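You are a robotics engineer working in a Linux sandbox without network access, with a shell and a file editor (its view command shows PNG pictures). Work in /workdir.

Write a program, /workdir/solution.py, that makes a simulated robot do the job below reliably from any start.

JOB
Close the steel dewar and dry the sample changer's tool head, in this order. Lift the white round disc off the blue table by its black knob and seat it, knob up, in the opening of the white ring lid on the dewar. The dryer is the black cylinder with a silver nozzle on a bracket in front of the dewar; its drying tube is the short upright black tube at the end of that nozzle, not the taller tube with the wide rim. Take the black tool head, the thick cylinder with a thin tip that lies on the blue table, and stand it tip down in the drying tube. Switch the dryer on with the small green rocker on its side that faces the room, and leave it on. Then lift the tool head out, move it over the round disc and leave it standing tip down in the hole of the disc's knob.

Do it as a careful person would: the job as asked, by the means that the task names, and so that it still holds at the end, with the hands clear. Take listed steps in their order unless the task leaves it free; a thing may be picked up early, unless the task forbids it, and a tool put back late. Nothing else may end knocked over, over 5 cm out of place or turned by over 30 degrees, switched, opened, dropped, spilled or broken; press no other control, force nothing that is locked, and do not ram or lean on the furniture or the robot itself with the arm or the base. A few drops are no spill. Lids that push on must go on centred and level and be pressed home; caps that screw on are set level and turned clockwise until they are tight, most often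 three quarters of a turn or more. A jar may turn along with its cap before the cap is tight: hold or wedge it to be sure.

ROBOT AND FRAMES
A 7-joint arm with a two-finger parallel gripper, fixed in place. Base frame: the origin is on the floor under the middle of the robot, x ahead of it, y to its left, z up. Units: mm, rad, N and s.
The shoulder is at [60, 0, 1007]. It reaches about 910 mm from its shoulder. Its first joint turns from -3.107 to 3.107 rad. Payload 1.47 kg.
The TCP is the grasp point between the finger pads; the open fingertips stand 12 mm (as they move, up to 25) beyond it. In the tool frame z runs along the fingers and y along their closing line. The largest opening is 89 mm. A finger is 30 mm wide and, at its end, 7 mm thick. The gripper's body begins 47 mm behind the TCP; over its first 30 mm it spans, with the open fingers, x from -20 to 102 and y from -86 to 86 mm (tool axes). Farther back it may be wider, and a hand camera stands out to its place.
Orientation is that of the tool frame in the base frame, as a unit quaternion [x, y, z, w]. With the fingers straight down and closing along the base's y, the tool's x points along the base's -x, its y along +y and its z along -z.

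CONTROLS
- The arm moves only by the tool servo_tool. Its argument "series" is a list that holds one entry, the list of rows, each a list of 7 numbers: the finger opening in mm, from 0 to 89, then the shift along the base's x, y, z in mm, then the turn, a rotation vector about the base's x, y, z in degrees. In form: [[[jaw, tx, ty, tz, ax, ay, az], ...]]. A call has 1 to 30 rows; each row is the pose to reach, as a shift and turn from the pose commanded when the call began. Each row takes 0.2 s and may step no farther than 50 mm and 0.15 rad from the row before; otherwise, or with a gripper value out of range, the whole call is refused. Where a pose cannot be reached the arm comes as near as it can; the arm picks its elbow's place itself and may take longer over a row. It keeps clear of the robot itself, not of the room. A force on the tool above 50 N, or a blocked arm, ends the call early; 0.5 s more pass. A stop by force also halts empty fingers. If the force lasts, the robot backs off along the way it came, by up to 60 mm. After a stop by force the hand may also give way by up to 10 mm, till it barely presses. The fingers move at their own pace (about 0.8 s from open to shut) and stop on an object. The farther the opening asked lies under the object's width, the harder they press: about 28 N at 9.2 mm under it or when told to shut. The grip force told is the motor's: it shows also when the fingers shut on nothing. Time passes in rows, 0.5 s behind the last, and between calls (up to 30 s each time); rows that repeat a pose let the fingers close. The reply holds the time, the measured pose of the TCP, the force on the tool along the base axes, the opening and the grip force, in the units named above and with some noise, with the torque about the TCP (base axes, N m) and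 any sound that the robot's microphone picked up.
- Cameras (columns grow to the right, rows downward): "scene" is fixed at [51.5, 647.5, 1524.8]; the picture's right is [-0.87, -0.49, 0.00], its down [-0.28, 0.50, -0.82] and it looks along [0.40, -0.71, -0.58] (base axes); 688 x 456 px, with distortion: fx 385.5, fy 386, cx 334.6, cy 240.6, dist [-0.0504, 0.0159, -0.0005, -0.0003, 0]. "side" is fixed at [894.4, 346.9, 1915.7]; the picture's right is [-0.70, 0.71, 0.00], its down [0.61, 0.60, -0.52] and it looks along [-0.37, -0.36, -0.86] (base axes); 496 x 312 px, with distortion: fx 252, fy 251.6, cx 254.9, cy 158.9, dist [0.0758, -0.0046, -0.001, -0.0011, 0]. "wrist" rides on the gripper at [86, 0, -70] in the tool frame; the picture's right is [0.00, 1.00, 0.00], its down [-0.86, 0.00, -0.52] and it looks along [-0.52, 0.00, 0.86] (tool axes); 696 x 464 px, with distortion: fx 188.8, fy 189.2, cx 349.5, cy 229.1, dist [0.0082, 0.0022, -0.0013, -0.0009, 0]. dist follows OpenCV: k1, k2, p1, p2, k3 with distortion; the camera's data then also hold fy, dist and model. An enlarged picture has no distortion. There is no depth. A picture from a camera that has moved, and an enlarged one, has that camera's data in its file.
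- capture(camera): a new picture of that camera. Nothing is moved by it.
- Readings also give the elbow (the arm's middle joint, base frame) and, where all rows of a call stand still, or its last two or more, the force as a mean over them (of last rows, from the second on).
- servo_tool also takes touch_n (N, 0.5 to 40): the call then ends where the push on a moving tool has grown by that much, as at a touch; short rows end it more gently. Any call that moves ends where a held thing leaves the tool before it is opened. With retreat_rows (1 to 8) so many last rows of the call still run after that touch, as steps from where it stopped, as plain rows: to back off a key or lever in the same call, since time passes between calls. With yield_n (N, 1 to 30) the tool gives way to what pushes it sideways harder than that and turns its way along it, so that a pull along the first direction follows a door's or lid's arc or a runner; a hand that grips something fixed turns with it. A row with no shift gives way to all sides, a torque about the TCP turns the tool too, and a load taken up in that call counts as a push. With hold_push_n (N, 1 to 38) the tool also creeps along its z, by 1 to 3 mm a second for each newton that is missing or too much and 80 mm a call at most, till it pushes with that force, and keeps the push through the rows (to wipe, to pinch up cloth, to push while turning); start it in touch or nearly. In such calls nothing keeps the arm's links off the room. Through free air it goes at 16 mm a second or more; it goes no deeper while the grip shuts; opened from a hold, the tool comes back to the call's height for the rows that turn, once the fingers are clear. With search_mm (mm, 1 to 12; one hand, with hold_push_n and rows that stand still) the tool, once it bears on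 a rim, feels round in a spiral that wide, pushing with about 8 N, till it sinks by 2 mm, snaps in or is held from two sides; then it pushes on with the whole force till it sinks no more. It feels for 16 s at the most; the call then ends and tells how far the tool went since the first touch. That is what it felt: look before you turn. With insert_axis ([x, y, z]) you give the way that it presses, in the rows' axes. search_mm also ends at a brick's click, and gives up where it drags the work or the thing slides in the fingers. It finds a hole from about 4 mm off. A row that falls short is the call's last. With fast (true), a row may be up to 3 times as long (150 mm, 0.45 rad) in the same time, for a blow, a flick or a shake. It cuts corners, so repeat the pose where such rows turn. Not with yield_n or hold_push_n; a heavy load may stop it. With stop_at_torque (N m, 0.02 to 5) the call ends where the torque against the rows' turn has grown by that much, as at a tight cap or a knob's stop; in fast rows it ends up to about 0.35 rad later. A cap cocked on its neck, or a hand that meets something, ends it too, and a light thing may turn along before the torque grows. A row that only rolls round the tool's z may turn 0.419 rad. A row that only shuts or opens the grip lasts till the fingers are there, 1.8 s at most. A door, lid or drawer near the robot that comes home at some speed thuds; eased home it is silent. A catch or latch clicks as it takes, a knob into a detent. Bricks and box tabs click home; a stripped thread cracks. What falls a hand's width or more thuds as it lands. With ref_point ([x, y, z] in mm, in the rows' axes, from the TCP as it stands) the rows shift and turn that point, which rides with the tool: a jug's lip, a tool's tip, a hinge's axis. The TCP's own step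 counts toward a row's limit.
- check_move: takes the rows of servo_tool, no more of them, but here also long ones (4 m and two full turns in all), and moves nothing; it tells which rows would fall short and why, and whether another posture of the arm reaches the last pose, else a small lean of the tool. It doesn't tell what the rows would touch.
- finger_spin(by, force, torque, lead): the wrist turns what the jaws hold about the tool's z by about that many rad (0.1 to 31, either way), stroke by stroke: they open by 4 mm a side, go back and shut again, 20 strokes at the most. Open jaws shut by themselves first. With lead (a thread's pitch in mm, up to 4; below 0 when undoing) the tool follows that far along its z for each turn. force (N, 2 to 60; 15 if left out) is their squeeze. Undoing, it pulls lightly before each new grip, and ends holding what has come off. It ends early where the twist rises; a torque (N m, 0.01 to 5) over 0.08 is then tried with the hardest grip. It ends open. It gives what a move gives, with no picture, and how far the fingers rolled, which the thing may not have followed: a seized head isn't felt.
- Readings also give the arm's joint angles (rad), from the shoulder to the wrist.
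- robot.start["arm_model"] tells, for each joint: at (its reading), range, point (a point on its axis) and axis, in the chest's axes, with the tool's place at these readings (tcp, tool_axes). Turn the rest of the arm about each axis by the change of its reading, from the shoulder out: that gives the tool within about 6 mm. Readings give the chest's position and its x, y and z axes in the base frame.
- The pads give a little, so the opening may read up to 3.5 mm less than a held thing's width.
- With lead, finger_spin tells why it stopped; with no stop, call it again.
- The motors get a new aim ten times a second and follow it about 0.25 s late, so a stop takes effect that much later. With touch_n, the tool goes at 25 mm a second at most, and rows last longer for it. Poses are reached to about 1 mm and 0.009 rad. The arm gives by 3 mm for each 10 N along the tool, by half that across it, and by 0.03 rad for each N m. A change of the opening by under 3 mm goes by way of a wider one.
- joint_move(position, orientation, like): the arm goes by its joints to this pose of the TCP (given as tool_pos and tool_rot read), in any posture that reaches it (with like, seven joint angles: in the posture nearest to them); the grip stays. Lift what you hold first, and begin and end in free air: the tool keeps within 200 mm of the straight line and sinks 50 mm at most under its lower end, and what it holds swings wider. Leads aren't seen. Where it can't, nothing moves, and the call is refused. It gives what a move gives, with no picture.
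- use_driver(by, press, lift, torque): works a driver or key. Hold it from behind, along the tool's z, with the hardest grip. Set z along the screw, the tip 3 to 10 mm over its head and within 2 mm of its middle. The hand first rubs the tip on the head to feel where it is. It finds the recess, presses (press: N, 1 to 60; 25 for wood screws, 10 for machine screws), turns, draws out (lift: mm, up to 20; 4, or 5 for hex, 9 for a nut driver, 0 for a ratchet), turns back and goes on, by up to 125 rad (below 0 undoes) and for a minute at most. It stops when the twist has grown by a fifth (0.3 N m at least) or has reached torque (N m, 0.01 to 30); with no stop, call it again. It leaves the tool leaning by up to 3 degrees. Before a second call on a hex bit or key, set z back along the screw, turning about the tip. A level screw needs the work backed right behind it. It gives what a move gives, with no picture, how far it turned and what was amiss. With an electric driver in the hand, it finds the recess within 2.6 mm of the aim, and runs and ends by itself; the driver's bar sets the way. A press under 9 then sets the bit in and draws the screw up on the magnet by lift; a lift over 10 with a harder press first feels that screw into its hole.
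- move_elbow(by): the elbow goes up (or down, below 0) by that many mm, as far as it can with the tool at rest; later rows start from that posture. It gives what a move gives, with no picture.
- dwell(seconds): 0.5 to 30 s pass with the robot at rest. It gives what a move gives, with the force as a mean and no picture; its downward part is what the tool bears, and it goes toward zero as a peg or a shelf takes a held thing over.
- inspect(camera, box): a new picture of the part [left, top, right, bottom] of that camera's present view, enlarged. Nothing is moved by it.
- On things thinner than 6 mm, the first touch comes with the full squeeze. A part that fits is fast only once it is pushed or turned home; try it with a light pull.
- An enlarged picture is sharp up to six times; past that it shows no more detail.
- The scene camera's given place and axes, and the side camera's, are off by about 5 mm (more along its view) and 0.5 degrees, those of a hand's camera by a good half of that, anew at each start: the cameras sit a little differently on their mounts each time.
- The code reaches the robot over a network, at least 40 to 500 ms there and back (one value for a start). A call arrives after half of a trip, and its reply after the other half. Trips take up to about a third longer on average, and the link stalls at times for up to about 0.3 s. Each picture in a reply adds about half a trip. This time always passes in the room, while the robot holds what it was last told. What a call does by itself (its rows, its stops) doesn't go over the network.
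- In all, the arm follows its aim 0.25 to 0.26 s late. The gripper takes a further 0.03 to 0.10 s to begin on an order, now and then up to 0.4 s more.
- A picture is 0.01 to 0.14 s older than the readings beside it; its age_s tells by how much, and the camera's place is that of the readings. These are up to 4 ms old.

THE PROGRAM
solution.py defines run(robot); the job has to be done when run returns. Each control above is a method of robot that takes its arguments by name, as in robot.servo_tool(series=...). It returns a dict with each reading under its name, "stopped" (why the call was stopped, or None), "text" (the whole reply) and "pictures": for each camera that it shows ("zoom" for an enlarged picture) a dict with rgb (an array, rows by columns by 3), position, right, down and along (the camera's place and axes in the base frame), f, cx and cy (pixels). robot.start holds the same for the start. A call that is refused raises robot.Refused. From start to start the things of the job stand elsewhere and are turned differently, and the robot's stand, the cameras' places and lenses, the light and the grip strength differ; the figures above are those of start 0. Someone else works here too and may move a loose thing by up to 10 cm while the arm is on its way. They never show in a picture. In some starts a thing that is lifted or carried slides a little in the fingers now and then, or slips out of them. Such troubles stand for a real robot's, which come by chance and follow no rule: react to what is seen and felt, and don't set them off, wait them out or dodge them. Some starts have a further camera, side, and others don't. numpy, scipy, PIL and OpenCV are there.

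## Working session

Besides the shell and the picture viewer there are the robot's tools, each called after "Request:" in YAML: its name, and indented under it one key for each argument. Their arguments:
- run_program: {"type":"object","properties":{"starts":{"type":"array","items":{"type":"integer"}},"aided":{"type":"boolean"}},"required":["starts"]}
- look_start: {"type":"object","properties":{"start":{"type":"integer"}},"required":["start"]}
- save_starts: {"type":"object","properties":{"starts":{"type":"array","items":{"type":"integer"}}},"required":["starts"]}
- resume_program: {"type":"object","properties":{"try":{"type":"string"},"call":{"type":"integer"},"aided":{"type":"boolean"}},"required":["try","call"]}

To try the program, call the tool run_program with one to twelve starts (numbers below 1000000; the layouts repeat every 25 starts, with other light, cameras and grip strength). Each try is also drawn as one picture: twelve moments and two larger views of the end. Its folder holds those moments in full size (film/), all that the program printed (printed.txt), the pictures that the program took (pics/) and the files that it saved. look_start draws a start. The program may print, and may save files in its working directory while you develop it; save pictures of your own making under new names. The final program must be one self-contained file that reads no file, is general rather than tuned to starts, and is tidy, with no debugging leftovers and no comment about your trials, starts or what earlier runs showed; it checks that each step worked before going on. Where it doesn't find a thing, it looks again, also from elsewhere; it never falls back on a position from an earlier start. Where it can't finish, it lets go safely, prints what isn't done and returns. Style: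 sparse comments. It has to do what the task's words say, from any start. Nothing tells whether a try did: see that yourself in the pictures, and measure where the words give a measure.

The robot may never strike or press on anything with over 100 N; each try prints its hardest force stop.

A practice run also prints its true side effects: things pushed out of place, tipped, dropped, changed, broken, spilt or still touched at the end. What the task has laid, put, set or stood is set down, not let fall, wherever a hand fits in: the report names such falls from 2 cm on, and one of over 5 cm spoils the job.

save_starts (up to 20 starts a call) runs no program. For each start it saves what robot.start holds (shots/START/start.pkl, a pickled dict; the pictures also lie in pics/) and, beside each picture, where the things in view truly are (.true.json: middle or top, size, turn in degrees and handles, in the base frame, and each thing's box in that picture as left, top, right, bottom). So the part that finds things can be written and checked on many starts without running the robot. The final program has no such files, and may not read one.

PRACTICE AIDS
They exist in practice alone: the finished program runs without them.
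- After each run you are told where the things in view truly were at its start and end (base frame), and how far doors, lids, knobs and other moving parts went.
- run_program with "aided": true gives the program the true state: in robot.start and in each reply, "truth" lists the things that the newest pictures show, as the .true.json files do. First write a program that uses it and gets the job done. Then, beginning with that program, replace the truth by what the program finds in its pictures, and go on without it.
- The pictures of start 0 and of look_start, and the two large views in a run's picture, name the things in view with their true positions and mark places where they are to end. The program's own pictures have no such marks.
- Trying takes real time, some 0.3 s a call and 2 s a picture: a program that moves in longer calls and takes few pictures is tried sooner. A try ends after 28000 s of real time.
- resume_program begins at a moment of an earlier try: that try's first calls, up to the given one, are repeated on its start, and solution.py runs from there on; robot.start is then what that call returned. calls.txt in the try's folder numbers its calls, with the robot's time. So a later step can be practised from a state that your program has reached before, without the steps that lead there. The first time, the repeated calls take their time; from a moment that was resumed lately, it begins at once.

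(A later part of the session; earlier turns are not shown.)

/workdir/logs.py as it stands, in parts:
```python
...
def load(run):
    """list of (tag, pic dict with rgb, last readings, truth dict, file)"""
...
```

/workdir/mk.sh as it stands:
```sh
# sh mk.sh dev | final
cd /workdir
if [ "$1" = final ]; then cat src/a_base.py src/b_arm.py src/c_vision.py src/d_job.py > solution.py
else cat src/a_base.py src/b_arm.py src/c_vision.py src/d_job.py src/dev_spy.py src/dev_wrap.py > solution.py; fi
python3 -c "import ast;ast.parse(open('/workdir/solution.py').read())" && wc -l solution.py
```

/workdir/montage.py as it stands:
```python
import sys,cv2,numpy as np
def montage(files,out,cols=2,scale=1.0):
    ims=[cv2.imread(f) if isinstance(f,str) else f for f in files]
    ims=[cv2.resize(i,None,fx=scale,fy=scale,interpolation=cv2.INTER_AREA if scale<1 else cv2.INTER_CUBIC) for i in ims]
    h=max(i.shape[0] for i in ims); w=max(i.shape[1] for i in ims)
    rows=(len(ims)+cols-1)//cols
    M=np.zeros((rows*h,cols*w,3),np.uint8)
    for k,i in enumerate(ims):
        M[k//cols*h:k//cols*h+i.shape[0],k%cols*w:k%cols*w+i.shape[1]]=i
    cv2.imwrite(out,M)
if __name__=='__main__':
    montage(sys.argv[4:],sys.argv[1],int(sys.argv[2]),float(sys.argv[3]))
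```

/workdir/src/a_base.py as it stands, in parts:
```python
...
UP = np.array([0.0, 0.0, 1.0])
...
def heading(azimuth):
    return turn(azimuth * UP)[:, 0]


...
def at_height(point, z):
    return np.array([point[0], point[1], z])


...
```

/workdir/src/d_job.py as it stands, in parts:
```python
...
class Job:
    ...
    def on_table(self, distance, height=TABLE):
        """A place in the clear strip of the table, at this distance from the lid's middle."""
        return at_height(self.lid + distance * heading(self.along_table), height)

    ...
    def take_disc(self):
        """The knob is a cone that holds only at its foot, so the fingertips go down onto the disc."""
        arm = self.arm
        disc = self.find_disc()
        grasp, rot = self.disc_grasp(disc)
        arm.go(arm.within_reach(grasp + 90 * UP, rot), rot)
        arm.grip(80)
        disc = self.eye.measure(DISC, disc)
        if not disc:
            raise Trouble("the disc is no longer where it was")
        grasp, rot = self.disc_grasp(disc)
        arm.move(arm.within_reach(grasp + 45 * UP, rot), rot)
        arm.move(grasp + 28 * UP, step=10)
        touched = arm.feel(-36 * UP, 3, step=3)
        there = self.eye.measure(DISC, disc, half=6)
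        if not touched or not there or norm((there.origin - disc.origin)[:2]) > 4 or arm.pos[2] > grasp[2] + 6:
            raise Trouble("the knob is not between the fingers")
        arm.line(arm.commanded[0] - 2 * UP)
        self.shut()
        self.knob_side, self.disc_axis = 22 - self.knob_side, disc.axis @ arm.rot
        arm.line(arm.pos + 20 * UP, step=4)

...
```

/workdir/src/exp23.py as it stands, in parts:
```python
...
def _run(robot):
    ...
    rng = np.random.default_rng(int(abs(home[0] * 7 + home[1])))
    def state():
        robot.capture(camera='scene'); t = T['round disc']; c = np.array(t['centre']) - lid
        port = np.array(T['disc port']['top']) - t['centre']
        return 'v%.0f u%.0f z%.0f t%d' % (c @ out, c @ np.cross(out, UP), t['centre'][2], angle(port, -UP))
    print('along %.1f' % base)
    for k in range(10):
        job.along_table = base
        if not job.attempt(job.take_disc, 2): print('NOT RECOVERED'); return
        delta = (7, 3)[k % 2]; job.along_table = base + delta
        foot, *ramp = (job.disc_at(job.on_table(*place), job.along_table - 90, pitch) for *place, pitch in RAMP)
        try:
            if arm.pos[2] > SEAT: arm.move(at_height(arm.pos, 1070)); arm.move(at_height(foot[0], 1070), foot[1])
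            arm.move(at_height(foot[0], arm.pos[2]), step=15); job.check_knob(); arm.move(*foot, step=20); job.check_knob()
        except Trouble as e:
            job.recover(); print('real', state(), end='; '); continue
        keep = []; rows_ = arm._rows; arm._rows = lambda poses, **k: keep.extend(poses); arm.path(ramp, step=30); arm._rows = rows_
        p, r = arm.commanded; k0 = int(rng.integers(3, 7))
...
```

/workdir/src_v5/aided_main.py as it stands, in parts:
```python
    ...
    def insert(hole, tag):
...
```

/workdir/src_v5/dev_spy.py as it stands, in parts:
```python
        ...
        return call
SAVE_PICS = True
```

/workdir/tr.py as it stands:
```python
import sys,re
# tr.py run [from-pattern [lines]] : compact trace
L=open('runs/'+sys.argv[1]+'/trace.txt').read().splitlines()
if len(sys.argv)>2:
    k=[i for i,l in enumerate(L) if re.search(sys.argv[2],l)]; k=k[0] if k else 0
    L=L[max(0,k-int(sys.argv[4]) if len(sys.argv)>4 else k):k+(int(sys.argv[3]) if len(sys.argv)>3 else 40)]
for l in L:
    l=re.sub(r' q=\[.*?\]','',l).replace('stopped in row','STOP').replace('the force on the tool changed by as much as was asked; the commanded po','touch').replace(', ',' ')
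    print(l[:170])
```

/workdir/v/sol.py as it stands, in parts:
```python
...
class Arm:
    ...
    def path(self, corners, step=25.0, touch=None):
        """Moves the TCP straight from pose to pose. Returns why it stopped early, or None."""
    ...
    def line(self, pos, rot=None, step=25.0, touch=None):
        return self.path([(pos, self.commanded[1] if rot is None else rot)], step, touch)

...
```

```bash
cd /workdir; python3 tr.py 053_start7 'take_disc' 62 | grep -v BEST | tail -42 | cut -c1-150; ls runs/053_start7/film runs/053_start7/pics | head -40
```

```text
#19 joint t=34 p=[533.0 234.8 1115.1] F=[-0.4 -1.0 -0.5] o=88.6  
#20 capture locate | round disc [615.0 272.0 815.0] t0 y84.0 | tool head [602.0 472.0 825.0] t83 y-90.0
#21 inspect measure-disc | round disc [615.0 272.0 815.0] t0 y84.0 | tool head [602.0 472.0 825.0] t83 y-90.0
#22 joint t=40 p=[533.7 231.2 1160.3] F=[-0.4 -0.1 -0.4] o=88.6  
#23 servo t=43 p=[615.5 271.3 913.9] F=[0.0 0.0 -0.8] o=88.6  
#24 servo t=44 p=[615.6 271.3 913.9] F=[0.0 -0.3 0.5] o=80.1  
#25 inspect measure-disc | round disc [615.0 272.0 815.0] t0 y84.0 | tool head [602.0 472.0 825.0] t83 y-90.0
#26 servo t=46 p=[614.8 270.4 869.7] F=[0.1 -0.3 0.7] o=80.1  
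#27 servo t=47 p=[613.4 270.2 852.3] F=[0.1 0.5 0.6] o=80.1  
#28 servo t=50 p=[615.3 271.3 823.3] F=[-0.2 -0.1 1.1] o=80.1 STOP 13: touch 
#29 inspect measure-disc | round disc [615.0 272.0 815.0] t0 y84.0 | tool head [602.0 472.0 825.0] t83 y-90.0
#30 servo t=51 p=[615.0 271.3 823.1] F=[-0.3 -0.9 4.1] o=80.1  
#31 servo t=52 p=[615.4 271.9 826.7] F=[2.2 0.1 6.5] o=70.6  
#32 servo t=54 p=[615.0 271.6 846.4] F=[0.0 -0.4 -2.1] o=70.6  
#33 servo t=60 p=[606.5 171.6 866.4] F=[34.7 16.1 5.6] o=67.9  
#34 joint t=61 p=[606.9 171.3 865.8] F=[34.1 16.6 7.2] o=67.9  
#35 servo t=62 p=[607.2 169.2 866.4] F=[0.7 -0.3 -1.9] o=60.7 STOP 2: the force on the tool passed its limit at 62 N (the readings are from af 
>> recover
#36 dwell t=64 p=[606.5 169.4 865.4] F=[0.3 -0.7 -1.3] o=60.7  
#37 capture start | round disc [603.0 178.0 841.0] t18 y74.0 | tool head [602.0 472.0 825.0] t83 y-90.0
>> take_disc
>> locate
#38 servo t=67 p=[576.7 161.0 1158.1] F=[0.6 0.0 -2.7] o=60.7  
#39 joint t=70 p=[528.0 227.5 1115.4] F=[0.1 -0.7 -2.0] o=61.0  
#40 capture locate | round disc [545.0 241.0 1100.0] t36 y2.0 | tool head [602.0 472.0 825.0] t83 y-90.0
#41 inspect measure-disc | round disc [545.0 241.0 1100.0] t36 y2.0 | tool head [602.0 472.0 825.0] t83 y-90.0
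#42 inspect measure-disc | round disc [545.0 241.0 1100.0] t36 y2.0 | tool head [602.0 472.0 825.0] t83 y-90.0
#43 inspect measure-disc | round disc [545.0 241.0 1100.0] t36 y2.0 | tool head [602.0 472.0 825.0] t83 y-90.0
#44 inspect measure-disc | round disc [545.0 241.0 1100.0] t36 y2.0 | tool head [602.0 472.0 825.0] t83 y-90.0
#45 inspect measure-disc | round disc [545.0 241.0 1100.0] t36 y2.0 | tool head [602.0 472.0 825.0] t83 y-90.0
#46 inspect measure-disc | round disc [545.0 241.0 1100.0] t36 y2.0 | tool head [602.0 472.0 825.0] t83 y-90.0
#47 inspect measure-disc | round disc [545.0 241.0 1100.0] t36 y2.0 | tool head [602.0 472.0 825.0] t83 y-90.0
#48 inspect measure-disc | round disc [545.0 241.0 1100.0] t36 y2.0 | tool head [602.0 472.0 825.0] t83 y-90.0
#49 joint t=75 p=[499.7 276.1 1115.3] F=[0.6 0.4 -3.6] o=61.0  
#50 capture locate | round disc [522.0 281.0 1102.0] t43 y-25.0 | tool head [602.0 472.0 825.0] t83 y-90.0
#51 inspect measure-disc | round disc [522.0 281.0 1102.0] t43 y-25.0 | tool head [602.0 472.0 825.0] t83 y-90.0
#52 inspect measure-disc | round disc [522.0 281.0 1102.0] t43 y-25.0 | tool head [602.0 472.0 825.0] t83 y-90.0
#53 inspect measure-disc | round disc [522.0 281.0 1102.0] t43 y-25.0 | tool head [602.0 472.0 825.0] t83 y-90.0
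#54 inspect measure-disc | round disc [522.0 281.0 1102.0] t43 y-25.0 | tool head [602.0 472.0 825.0] t83 y-90.0
#55 inspect measure-disc | round disc [522.0 281.0 1102.0] t43 y-25.0 | tool head [602.0 472.0 825.0] t83 y-90.0
#56 inspect measure-disc | round disc [522.0 281.0 1102.0] t43 y-25.0 | tool head [602.0 472.0 825.0] t83 y-90.0
#57 inspect measure-disc | round disc [522.0 281.0 1102.0] t43 y-25.0 | tool head [602.0 472.0 825.0] t83 y-90.0
runs/053_start7/film:
00_0s.png
01_13s.png
02_32s.png
03_46s.png
04_60s.png
05_75s.png
06_87s.png
07_104s.png
08_118s.png
09_132s.png
10_158s.png
11_174s.png

runs/053_start7/pics:
000_scene.json
000_scene.png
000_side.json
000_side.png
000_wrist.json
000_wrist.png
004_wrist.json
004_wrist.png
005_zoom.json
005_zoom.png
007_zoom.json
007_zoom.png
010_zoom.json
010_zoom.png
012_zoom.json
012_zoom.png
015_zoom.json
015_zoom.png
018_wrist.json
018_wrist.png
019_zoom.json
019_zoom.png
021_zoom.json
021_zoom.png
025_wrist.json
```

```bash
cd /workdir; python3 - <<'E'
import cv2,json,numpy as np,sys
sys.path.insert(0,'v'); from sol import *
ims=[]
for n in ('018_wrist','019_zoom','025_wrist'):
    im=cv2.imread('runs/053_start7/pics/%s.png'%n); ims.append(cv2.resize(im,(696,464)))
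im=cv2.imread('runs/053_start7/film/04_60s.png'); print(im.shape); ims.append(cv2.resize(im,(696,int(696*im.shape[0]/im.shape[1]))))
from montage import montage
montage(ims,'v/m.png',2,1.0)
E
```

```text
(400, 640, 3)
```

View /workdir/v/m.png

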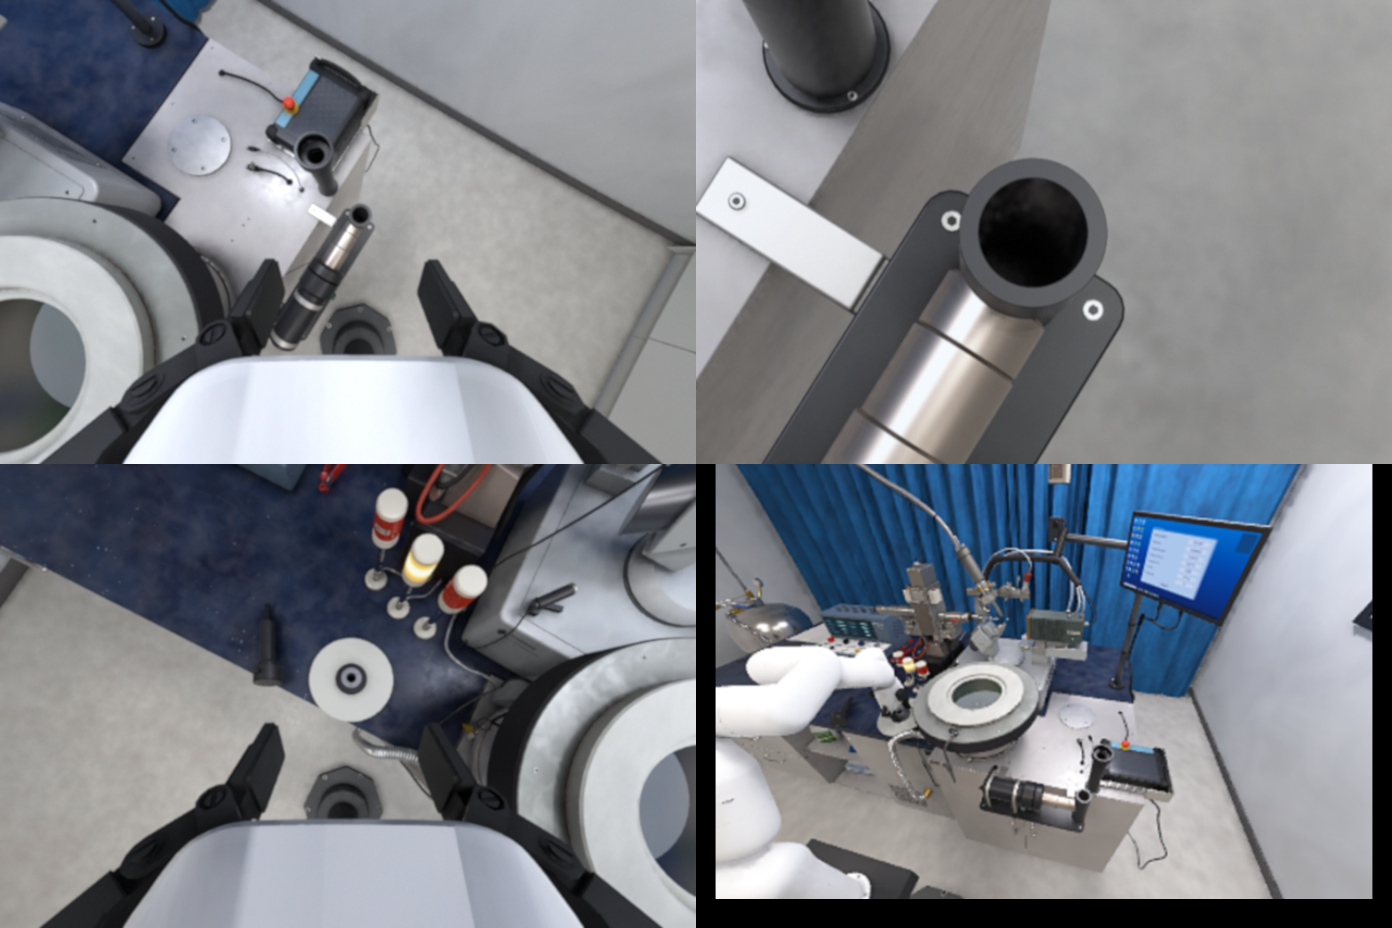

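```bash
cd /workdir; sed -i 's/delta = (7, 3)\[k % 2\]/delta = (-3, -6)[k % 2]/; s/        if not job.attempt(job.take_disc, 2): print/        if arm.holding: job.let_go()\n        if not job.attempt(job.take_disc, 2): print/' src/exp23.py; sh mk.sh dev; cat src/exp23.py >> solution.py
```

```text
1038 solution.py
```

Request:
run_program:
  starts: [13,17,2,7]
  aided: true

```text
start 13: the program ran to its end; ended at 316 s after 273 calls; force stops 0; side effects: disc was dropped, not set down; picture: runs/054_start13/film.png
truly, at the start (base frame, mm): round disc middle [605.0, 170.0, 815.0], turned -171.0 degrees; ring lid seat top [629.0, -218.0, 1008.0], turned -90.0 degrees; tool head middle [602.0, 422.0, 825.0], turned -90.0 degrees; drying tube top [385.0, -604.0, 882.0], turned -90.0 degrees; disc port top [605.0, 170.0, 786.0], turned -171.0 degrees; ring lid middle [629.0, -218.0, 1005.0], turned -90.0 degrees
truly, at the end (base frame, mm): round disc middle [623.0, 39.0, 894.0], turned 86.0 degrees; ring lid seat top [629.0, -218.0, 1008.0], turned -90.0 degrees; tool head middle [602.0, 422.0, 825.0], turned -90.0 degrees; drying tube top [385.0, -604.0, 882.0], turned -90.0 degrees; disc port top [621.0, 12.0, 884.0], turned 86.0 degrees
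truly, parts that move: yellow cable tag turns from -70 (shut) to 70 (open) degrees: 0 at the start, 0 to 0 on the way, 0 at the end; dryer switch turns from 12 (shut) to -12 (open) degrees: 12 at the start, 12 to 12 on the way, 12 at the end; red stop button slides from 0 (shut) to 5 (open) mm: 0 at the start, 0 to 0 on the way, 0 at the end; right mirror knob turns from -150 (shut) to 150 (open) degrees: 40 at the start, 40 to 40 on the way, 40 at the end; left mirror knob turns from -150 (shut) to 150 (open) degrees: 0 at the start, 0 to 0 on the way, 0 at the end; cream cable tag turns from -70 (shut) to 70 (open) degrees: -0 at the start, -0 to -0 on the way, -0 at the end; goniometer turntable turns from -16 (shut) to 16 (open) degrees: 0 at the start, 0 to 0 on the way, 0 at the end
along 89.9
d-3 r299 v258 u-6 z894 t69; take disc: the disc is not to be found
take disc: the disc is not to be found
NOT RECOVERED

start 17: the program ran to its end; ended at 830 s after 383 calls; force stops 0; side effects: none; picture: runs/054_start17/film.png
truly, at the start (base frame, mm): round disc middle [641.0, 151.0, 815.0], turned -13.0 degrees; ring lid seat top [629.0, -168.0, 1008.0], turned -90.0 degrees; tool head middle [602.0, 472.0, 825.0], turned -90.0 degrees; drying tube top [385.0, -554.0, 882.0], turned -90.0 degrees; disc port top [641.0, 151.0, 786.0], turned -13.0 degrees; ring lid middle [629.0, -168.0, 1005.0], turned -90.0 degrees
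truly, at the end (base frame, mm): round disc middle [672.0, 254.0, 815.0], turned -171.0 degrees; ring lid seat top [629.0, -171.0, 1008.0], turned -90.0 degrees; tool head middle [602.0, 472.0, 825.0], turned -90.0 degrees; drying tube top [385.0, -554.0, 882.0], turned -90.0 degrees; disc port top [672.0, 254.0, 845.0], turned -171.0 degrees; ring lid middle [629.0, -171.0, 1005.0], turned -90.0 degrees; cream cable tag middle [618.0, -4.0, 834.0], turned to -0.0 degrees (shut -70.0, open 70.0); white sample pin middle [677.0, -217.0, 881.0], turned -90.0 degrees; small spot lamp middle [848.0, 34.0, 943.0], turned -90.0 degrees; yellow cable tag middle [631.0, 2.0, 825.0], turned to 0.0 degrees (shut -70.0, open 70.0); green sample pin middle [685.0, -241.0, 881.0], turned -90.0 degrees; blue sample puck middle [665.0, -234.0, 862.0], turned -90.0 degrees; spot lamp lead middle [799.0, 59.0, 883.0]; red sample pin middle [665.0, -255.0, 881.0], turned -90.0 degrees; right shutter lamp middle [799.0, 174.0, 885.0], turned -90.0 degrees; right mirror knob middle [945.0, 96.0, 1033.0], turned to 40.0 degrees (shut -150.0, open 150.0)
truly, parts that move: cream cable tag turns from -70 (shut) to 70 (open) degrees: -0 at the start, -0 to -0 on the way, -0 at the end; yellow cable tag turns from -70 (shut) to 70 (open) degrees: 0 at the start, 0 to 0 on the way, 0 at the end; dryer switch turns from 12 (shut) to -12 (open) degrees: 12 at the start, 12 to 12 on the way, 12 at the end; red stop button slides from 0 (shut) to 5 (open) mm: 0 at the start, 0 to 0 on the way, 0 at the end; right mirror knob turns from -150 (shut) to 150 (open) degrees: 40 at the start, 40 to 40 on the way, 40 at the end; left mirror knob turns from -150 (shut) to 150 (open) degrees: 0 at the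 start, 0 to 0 on the way, 0 at the end; goniometer turntable turns from -16 (shut) to 16 (open) degrees: 0 at the start, 0 to 0 on the way, 0 at the end
along 90.0
d-3 r276 v135 u2 z1034 t0; d-6 r287 v105 u10 z1034 t0; d-3 r299 v367 u-8 z815 t0; d-6 r287 v437 u50 z815 t180; d-3 r287 v418 u46 z815 t180; d-6 r276 v129 u13 z1034 t0; d-3 r299 v297 u32 z818 t1; d-6 r276 v406 u44 z815 t180; take disc: the knob is not between the fingers
d-3 r287 v449 u25 z815 t180; d-6 r276 v422 u43 z815 t180;

start 2: the program ran to its end; ended at 818 s after 353 calls; force stops 1, the hardest at 50 N; side effects: right lamp was pushed out of place; disc was dropped, not set down; picture: runs/054_start2/film.png
truly, at the start (base frame, mm): round disc middle [288.0, 515.0, 815.0], turned -36.0 degrees; ring lid seat top [528.0, 291.0, 1008.0], turned -45.0 degrees; tool head middle [56.0, 724.0, 825.0], turned -45.0 degrees; drying tube top [628.0, -154.0, 882.0], turned -45.0 degrees; dryer switch middle [491.0, -71.0, 863.0], turned to 12.0 degrees (shut 12.0, open -12.0); disc port top [288.0, 515.0, 786.0], turned -36.0 degrees; ring lid middle [528.0, 291.0, 1005.0], turned -45.0 degrees
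truly, at the end (base frame, mm): round disc middle [326.0, 558.0, 815.0], turned 127.0 degrees; ring lid seat top [529.0, 290.0, 1008.0], turned -45.0 degrees; tool head middle [56.0, 724.0, 825.0], turned -45.0 degrees; drying tube top [628.0, -154.0, 882.0], turned -45.0 degrees; disc port top [326.0, 558.0, 786.0], turned 127.0 degrees; right shutter lamp middle [412.0, 668.0, 885.0], turned -76.0 degrees; spot lamp lead middle [487.0, 572.0, 883.0]; x-ray lamp middle [363.0, 717.0, 885.0], turned -45.0 degrees; yellow cable tag middle [409.0, 413.0, 825.0], turned to 0.0 degrees (shut -70.0, open 70.0); cream cable tag middle [404.0, 399.0, 834.0], turned to -0.0 degrees (shut -70.0, open 70.0); lamp lead middle [463.0, 688.0, 808.0]; small spot lamp middle [540.0, 589.0, 943.0], turned -45.0 degrees; lamp lead middle [425.0, 729.0, 809.0]; left shutter lamp middle [336.0, 798.0, 885.0], turned -45.0 degrees; lamp lead middle [401.0, 783.0, 809.0]; green sample puck middle [546.0, 366.0, 862.0], turned -45.0 degrees
truly, parts that move: dryer switch turns from 12 (shut) to -12 (open) degrees: 12 at the start, 12 to 12 on the way, 12 at the end; red stop button slides from 0 (shut) to 5 (open) mm: 0 at the start, 0 to 0 on the way, 0 at the end; right mirror knob turns from -150 (shut) to 150 (open) degrees: 40 at the start, 40 to 40 on the way, 40 at the end; yellow cable tag turns from -70 (shut) to 70 (open) degrees: 0 at the start, 0 to 0 on the way, 0 at the end; cream cable tag turns from -70 (shut) to 70 (open) degrees: -0 at the start, -0 to -0 on the way, -0 at the end; left mirror knob turns from -150 (shut) to 150 (open) degrees: 0 at the start, 0 to 0 on the way, 0 at the end; goniometer turntable turns from -16 (shut) to 16 (open) degrees: 0 at the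 start, 0 to 0 on the way, 0 at the end
along 135.0
real v330 u16 z815 t0; d-6 r276 v414 u61 z815 t180; d-3 r276 v425 u27 z815 t180; d-6 r287 v387 u62 z815 t180; real v346 u22 z815 t0; d-6 r287 v302 u36 z815 t180; real v332 u17 z815 t0; real v339 u52 z815 t0; real v322 u28 z815 t0; real v332 u46 z815 t0;

start 7: the program ran to its end; ended at 752 s after 739 calls; force stops 0; side effects: disc was dropped, not set down; picture: runs/054_start7/film.png
truly, at the start (base frame, mm): round disc middle [615.0, 272.0, 815.0], turned 84.0 degrees; ring lid seat top [629.0, -168.0, 1008.0], turned -90.0 degrees; tool head middle [602.0, 472.0, 825.0], turned -90.0 degrees; drying tube top [385.0, -554.0, 882.0], turned -90.0 degrees; dryer switch middle [347.0, -398.0, 863.0], turned to 12.0 degrees (shut 12.0, open -12.0); disc port top [615.0, 272.0, 786.0], turned 84.0 degrees
truly, at the end (base frame, mm): round disc middle [646.0, 70.0, 895.0], turned 175.0 degrees; ring lid seat top [629.0, -169.0, 1008.0], turned -90.0 degrees; tool head middle [602.0, 472.0, 825.0], turned -90.0 degrees; drying tube top [385.0, -554.0, 882.0], turned -90.0 degrees; dryer switch middle [347.0, -398.0, 863.0], turned to 12.0 degrees (shut 12.0, open -12.0); disc port top [643.0, 41.0, 891.0], turned 175.0 degrees
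truly, parts that move: dryer switch turns from 12 (shut) to -12 (open) degrees: 12 at the start, 12 to 12 on the way, 12 at the end; cream cable tag turns from -70 (shut) to 70 (open) degrees: -0 at the start, -0 to -0 on the way, -0 at the end; yellow cable tag turns from -70 (shut) to 70 (open) degrees: 0 at the start, 0 to 8.5 on the way, 8.5 at the end; red stop button slides from 0 (shut) to 5 (open) mm: 0 at the start, 0 to 0 on the way, 0 at the end; goniometer turntable turns from -16 (shut) to 16 (open) degrees: 0 at the start, 0 to 0 on the way, 0 at the end; right mirror knob turns from -150 (shut) to 150 (open) degrees: 40 at the start, 40 to 40 on the way, 40 at the end; left mirror knob turns from -150 (shut) to 150 (open) degrees: 0 at the start, 0 to 0 on the way, 0 at the end
along 89.9
d-3 r299 v352 u-3 z815 t180; d-6 r276 v474 u69 z815 t180; d-3 r299 v317 u21 z815 t0; d-6 r287 v308 u87 z815 t180; d-3 r276 v125 u9 z1034 t0; d-6 r276 v239 u17 z895 t82; take disc: the disc is not to be found
take disc: the disc is not to be found
NOT RECOVERED
```

```bash
cd /workdir; python3 - <<'E'
import pickle,numpy as np
L=pickle.load(open('runs/054_start2/log.pkl','rb'))
lid=np.array([528,291,0.]); v=np.array([-1,1,0])/2**.5; u=np.array([1,1,0])/2**.5
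for k,e in enumerate(L):
    if e['tag']=='recover' and L[k-1]['tag']!='recover':
        for x in L[k-4:k]:
            o=x['out']
            if 'tool_pos' in o:
                p=np.array(o['tool_pos'])-lid; print(x['call'][:5],x['tag'],'u%.0f v%.0f z%.0f'%(p@u,p@v,p[2]),o['ft_force'],o['opening'],o['gripper_force'],(o['stopped'] or '')[:60])
        print()
E
```

```text
servo take_disc u-10 v328 z846 [1.2, -0.9, -2.7] 70.3 27.4 
servo start u16 v331 z846 [-0.3, -0.5, -3.0] 70.3 28.1 
dwell start u16 v331 z845 [-0.5, -0.2, -2.1] 70.3 27.4 
servo start u17 v331 z1013 [-0.7, 0.4, 0.7] 0.1 20.5 stopped in row 19: the held thing left the tool; the command

servo take_disc u16 v372 z847 [0.0, 0.0, -2.3] 70.7 27.9 
servo start u18 v331 z853 [1.3, -0.1, 7.9] 42.5 15.3 
joint start u18 v332 z856 [-1.5, -2.5, 11.2] 0.0 22.1 
servo start u19 v332 z855 [-4.7, -4.3, 24.3] 0.0 22.4 

servo take_disc u16 v373 z845 [-0.2, -0.8, -2.7] 70.3 27.8 
servo start u15 v331 z845 [-1.2, 1.6, -2.9] 70.3 27.7 
dwell start u15 v331 z845 [-0.8, -0.1, -2.8] 70.3 27.7 
servo start u16 v331 z908 [-0.2, 0.1, 1.1] 0.0 21.4 stopped in row 8: the held thing left the tool; the commande

servo take_disc u16 v331 z826 [-0.1, 0.5, 7.5] 71.1 27.8 
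servo take_disc u16 v330 z855 [-1.9, -3.5, 12.4] 0.2 18.3 
servo start u33 v332 z855 [-3.2, -3.0, 9.9] 0.2 22.1 
servo start u34 v332 z855 [0.1, -0.1, -0.3] 88.7 0.1 

servo take_disc u52 v338 z847 [-0.1, 0.8, -2.3] 70.8 26.1 
servo start u17 v330 z847 [0.1, -0.4, -2.1] 70.8 25.9 
dwell start u17 v330 z847 [-0.3, -0.2, -2.2] 70.8 26.3 
servo start u19 v331 z942 [-0.4, -0.5, 0.9] 3.8 2.6 stopped in row 10: the held thing left the tool; the command

servo take_disc u28 v322 z826 [-0.9, -1.0, 9.4] 70.8 27.7 
servo take_disc u28 v323 z856 [-0.7, -2.5, 3.4] 20.4 4.0 
servo start u36 v329 z855 [0.8, -3.5, 10.9] 0.0 22.3 
servo start u36 v329 z856 [0.7, -0.8, -0.2] 88.7 0.0 
```

```bash
cd /workdir; python3 - <<'E'
def sub(path, old, new):
    s=open(path).read(); assert s.count(old)==1,(path,old,s.count(old)); open(path,'w').write(s.replace(old,new))
J='src/d_job.py'
sub(J,'''        """A place in the clear strip of the table, at this distance from the lid's middle."""
        return at_height(self.lid + distance * heading(self.along_table), height)''','''        """A place in the table's clear strip between the hose and the lamps, this far from the lid's middle."""
        return at_height(self.lid + distance * heading(self.along_table - 2.7), height)''')
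sub(J,'''        arm.line(arm.pos + 20 * UP, step=4)''','''        arm.line(arm.pos + 32 * UP, step=6)''')
E
sed -i 's/^SAVE_PICS = True/SAVE_PICS = True/' src/dev_spy.py; sh mk.sh dev; rm -rf src_v6; cp -r src src_v6; df -h /workdir | tail -1; du -sh runs
```

```text
1038 solution.py
/dev/vda        252G  6.1G   76G   8% /
4.6G	runs
```

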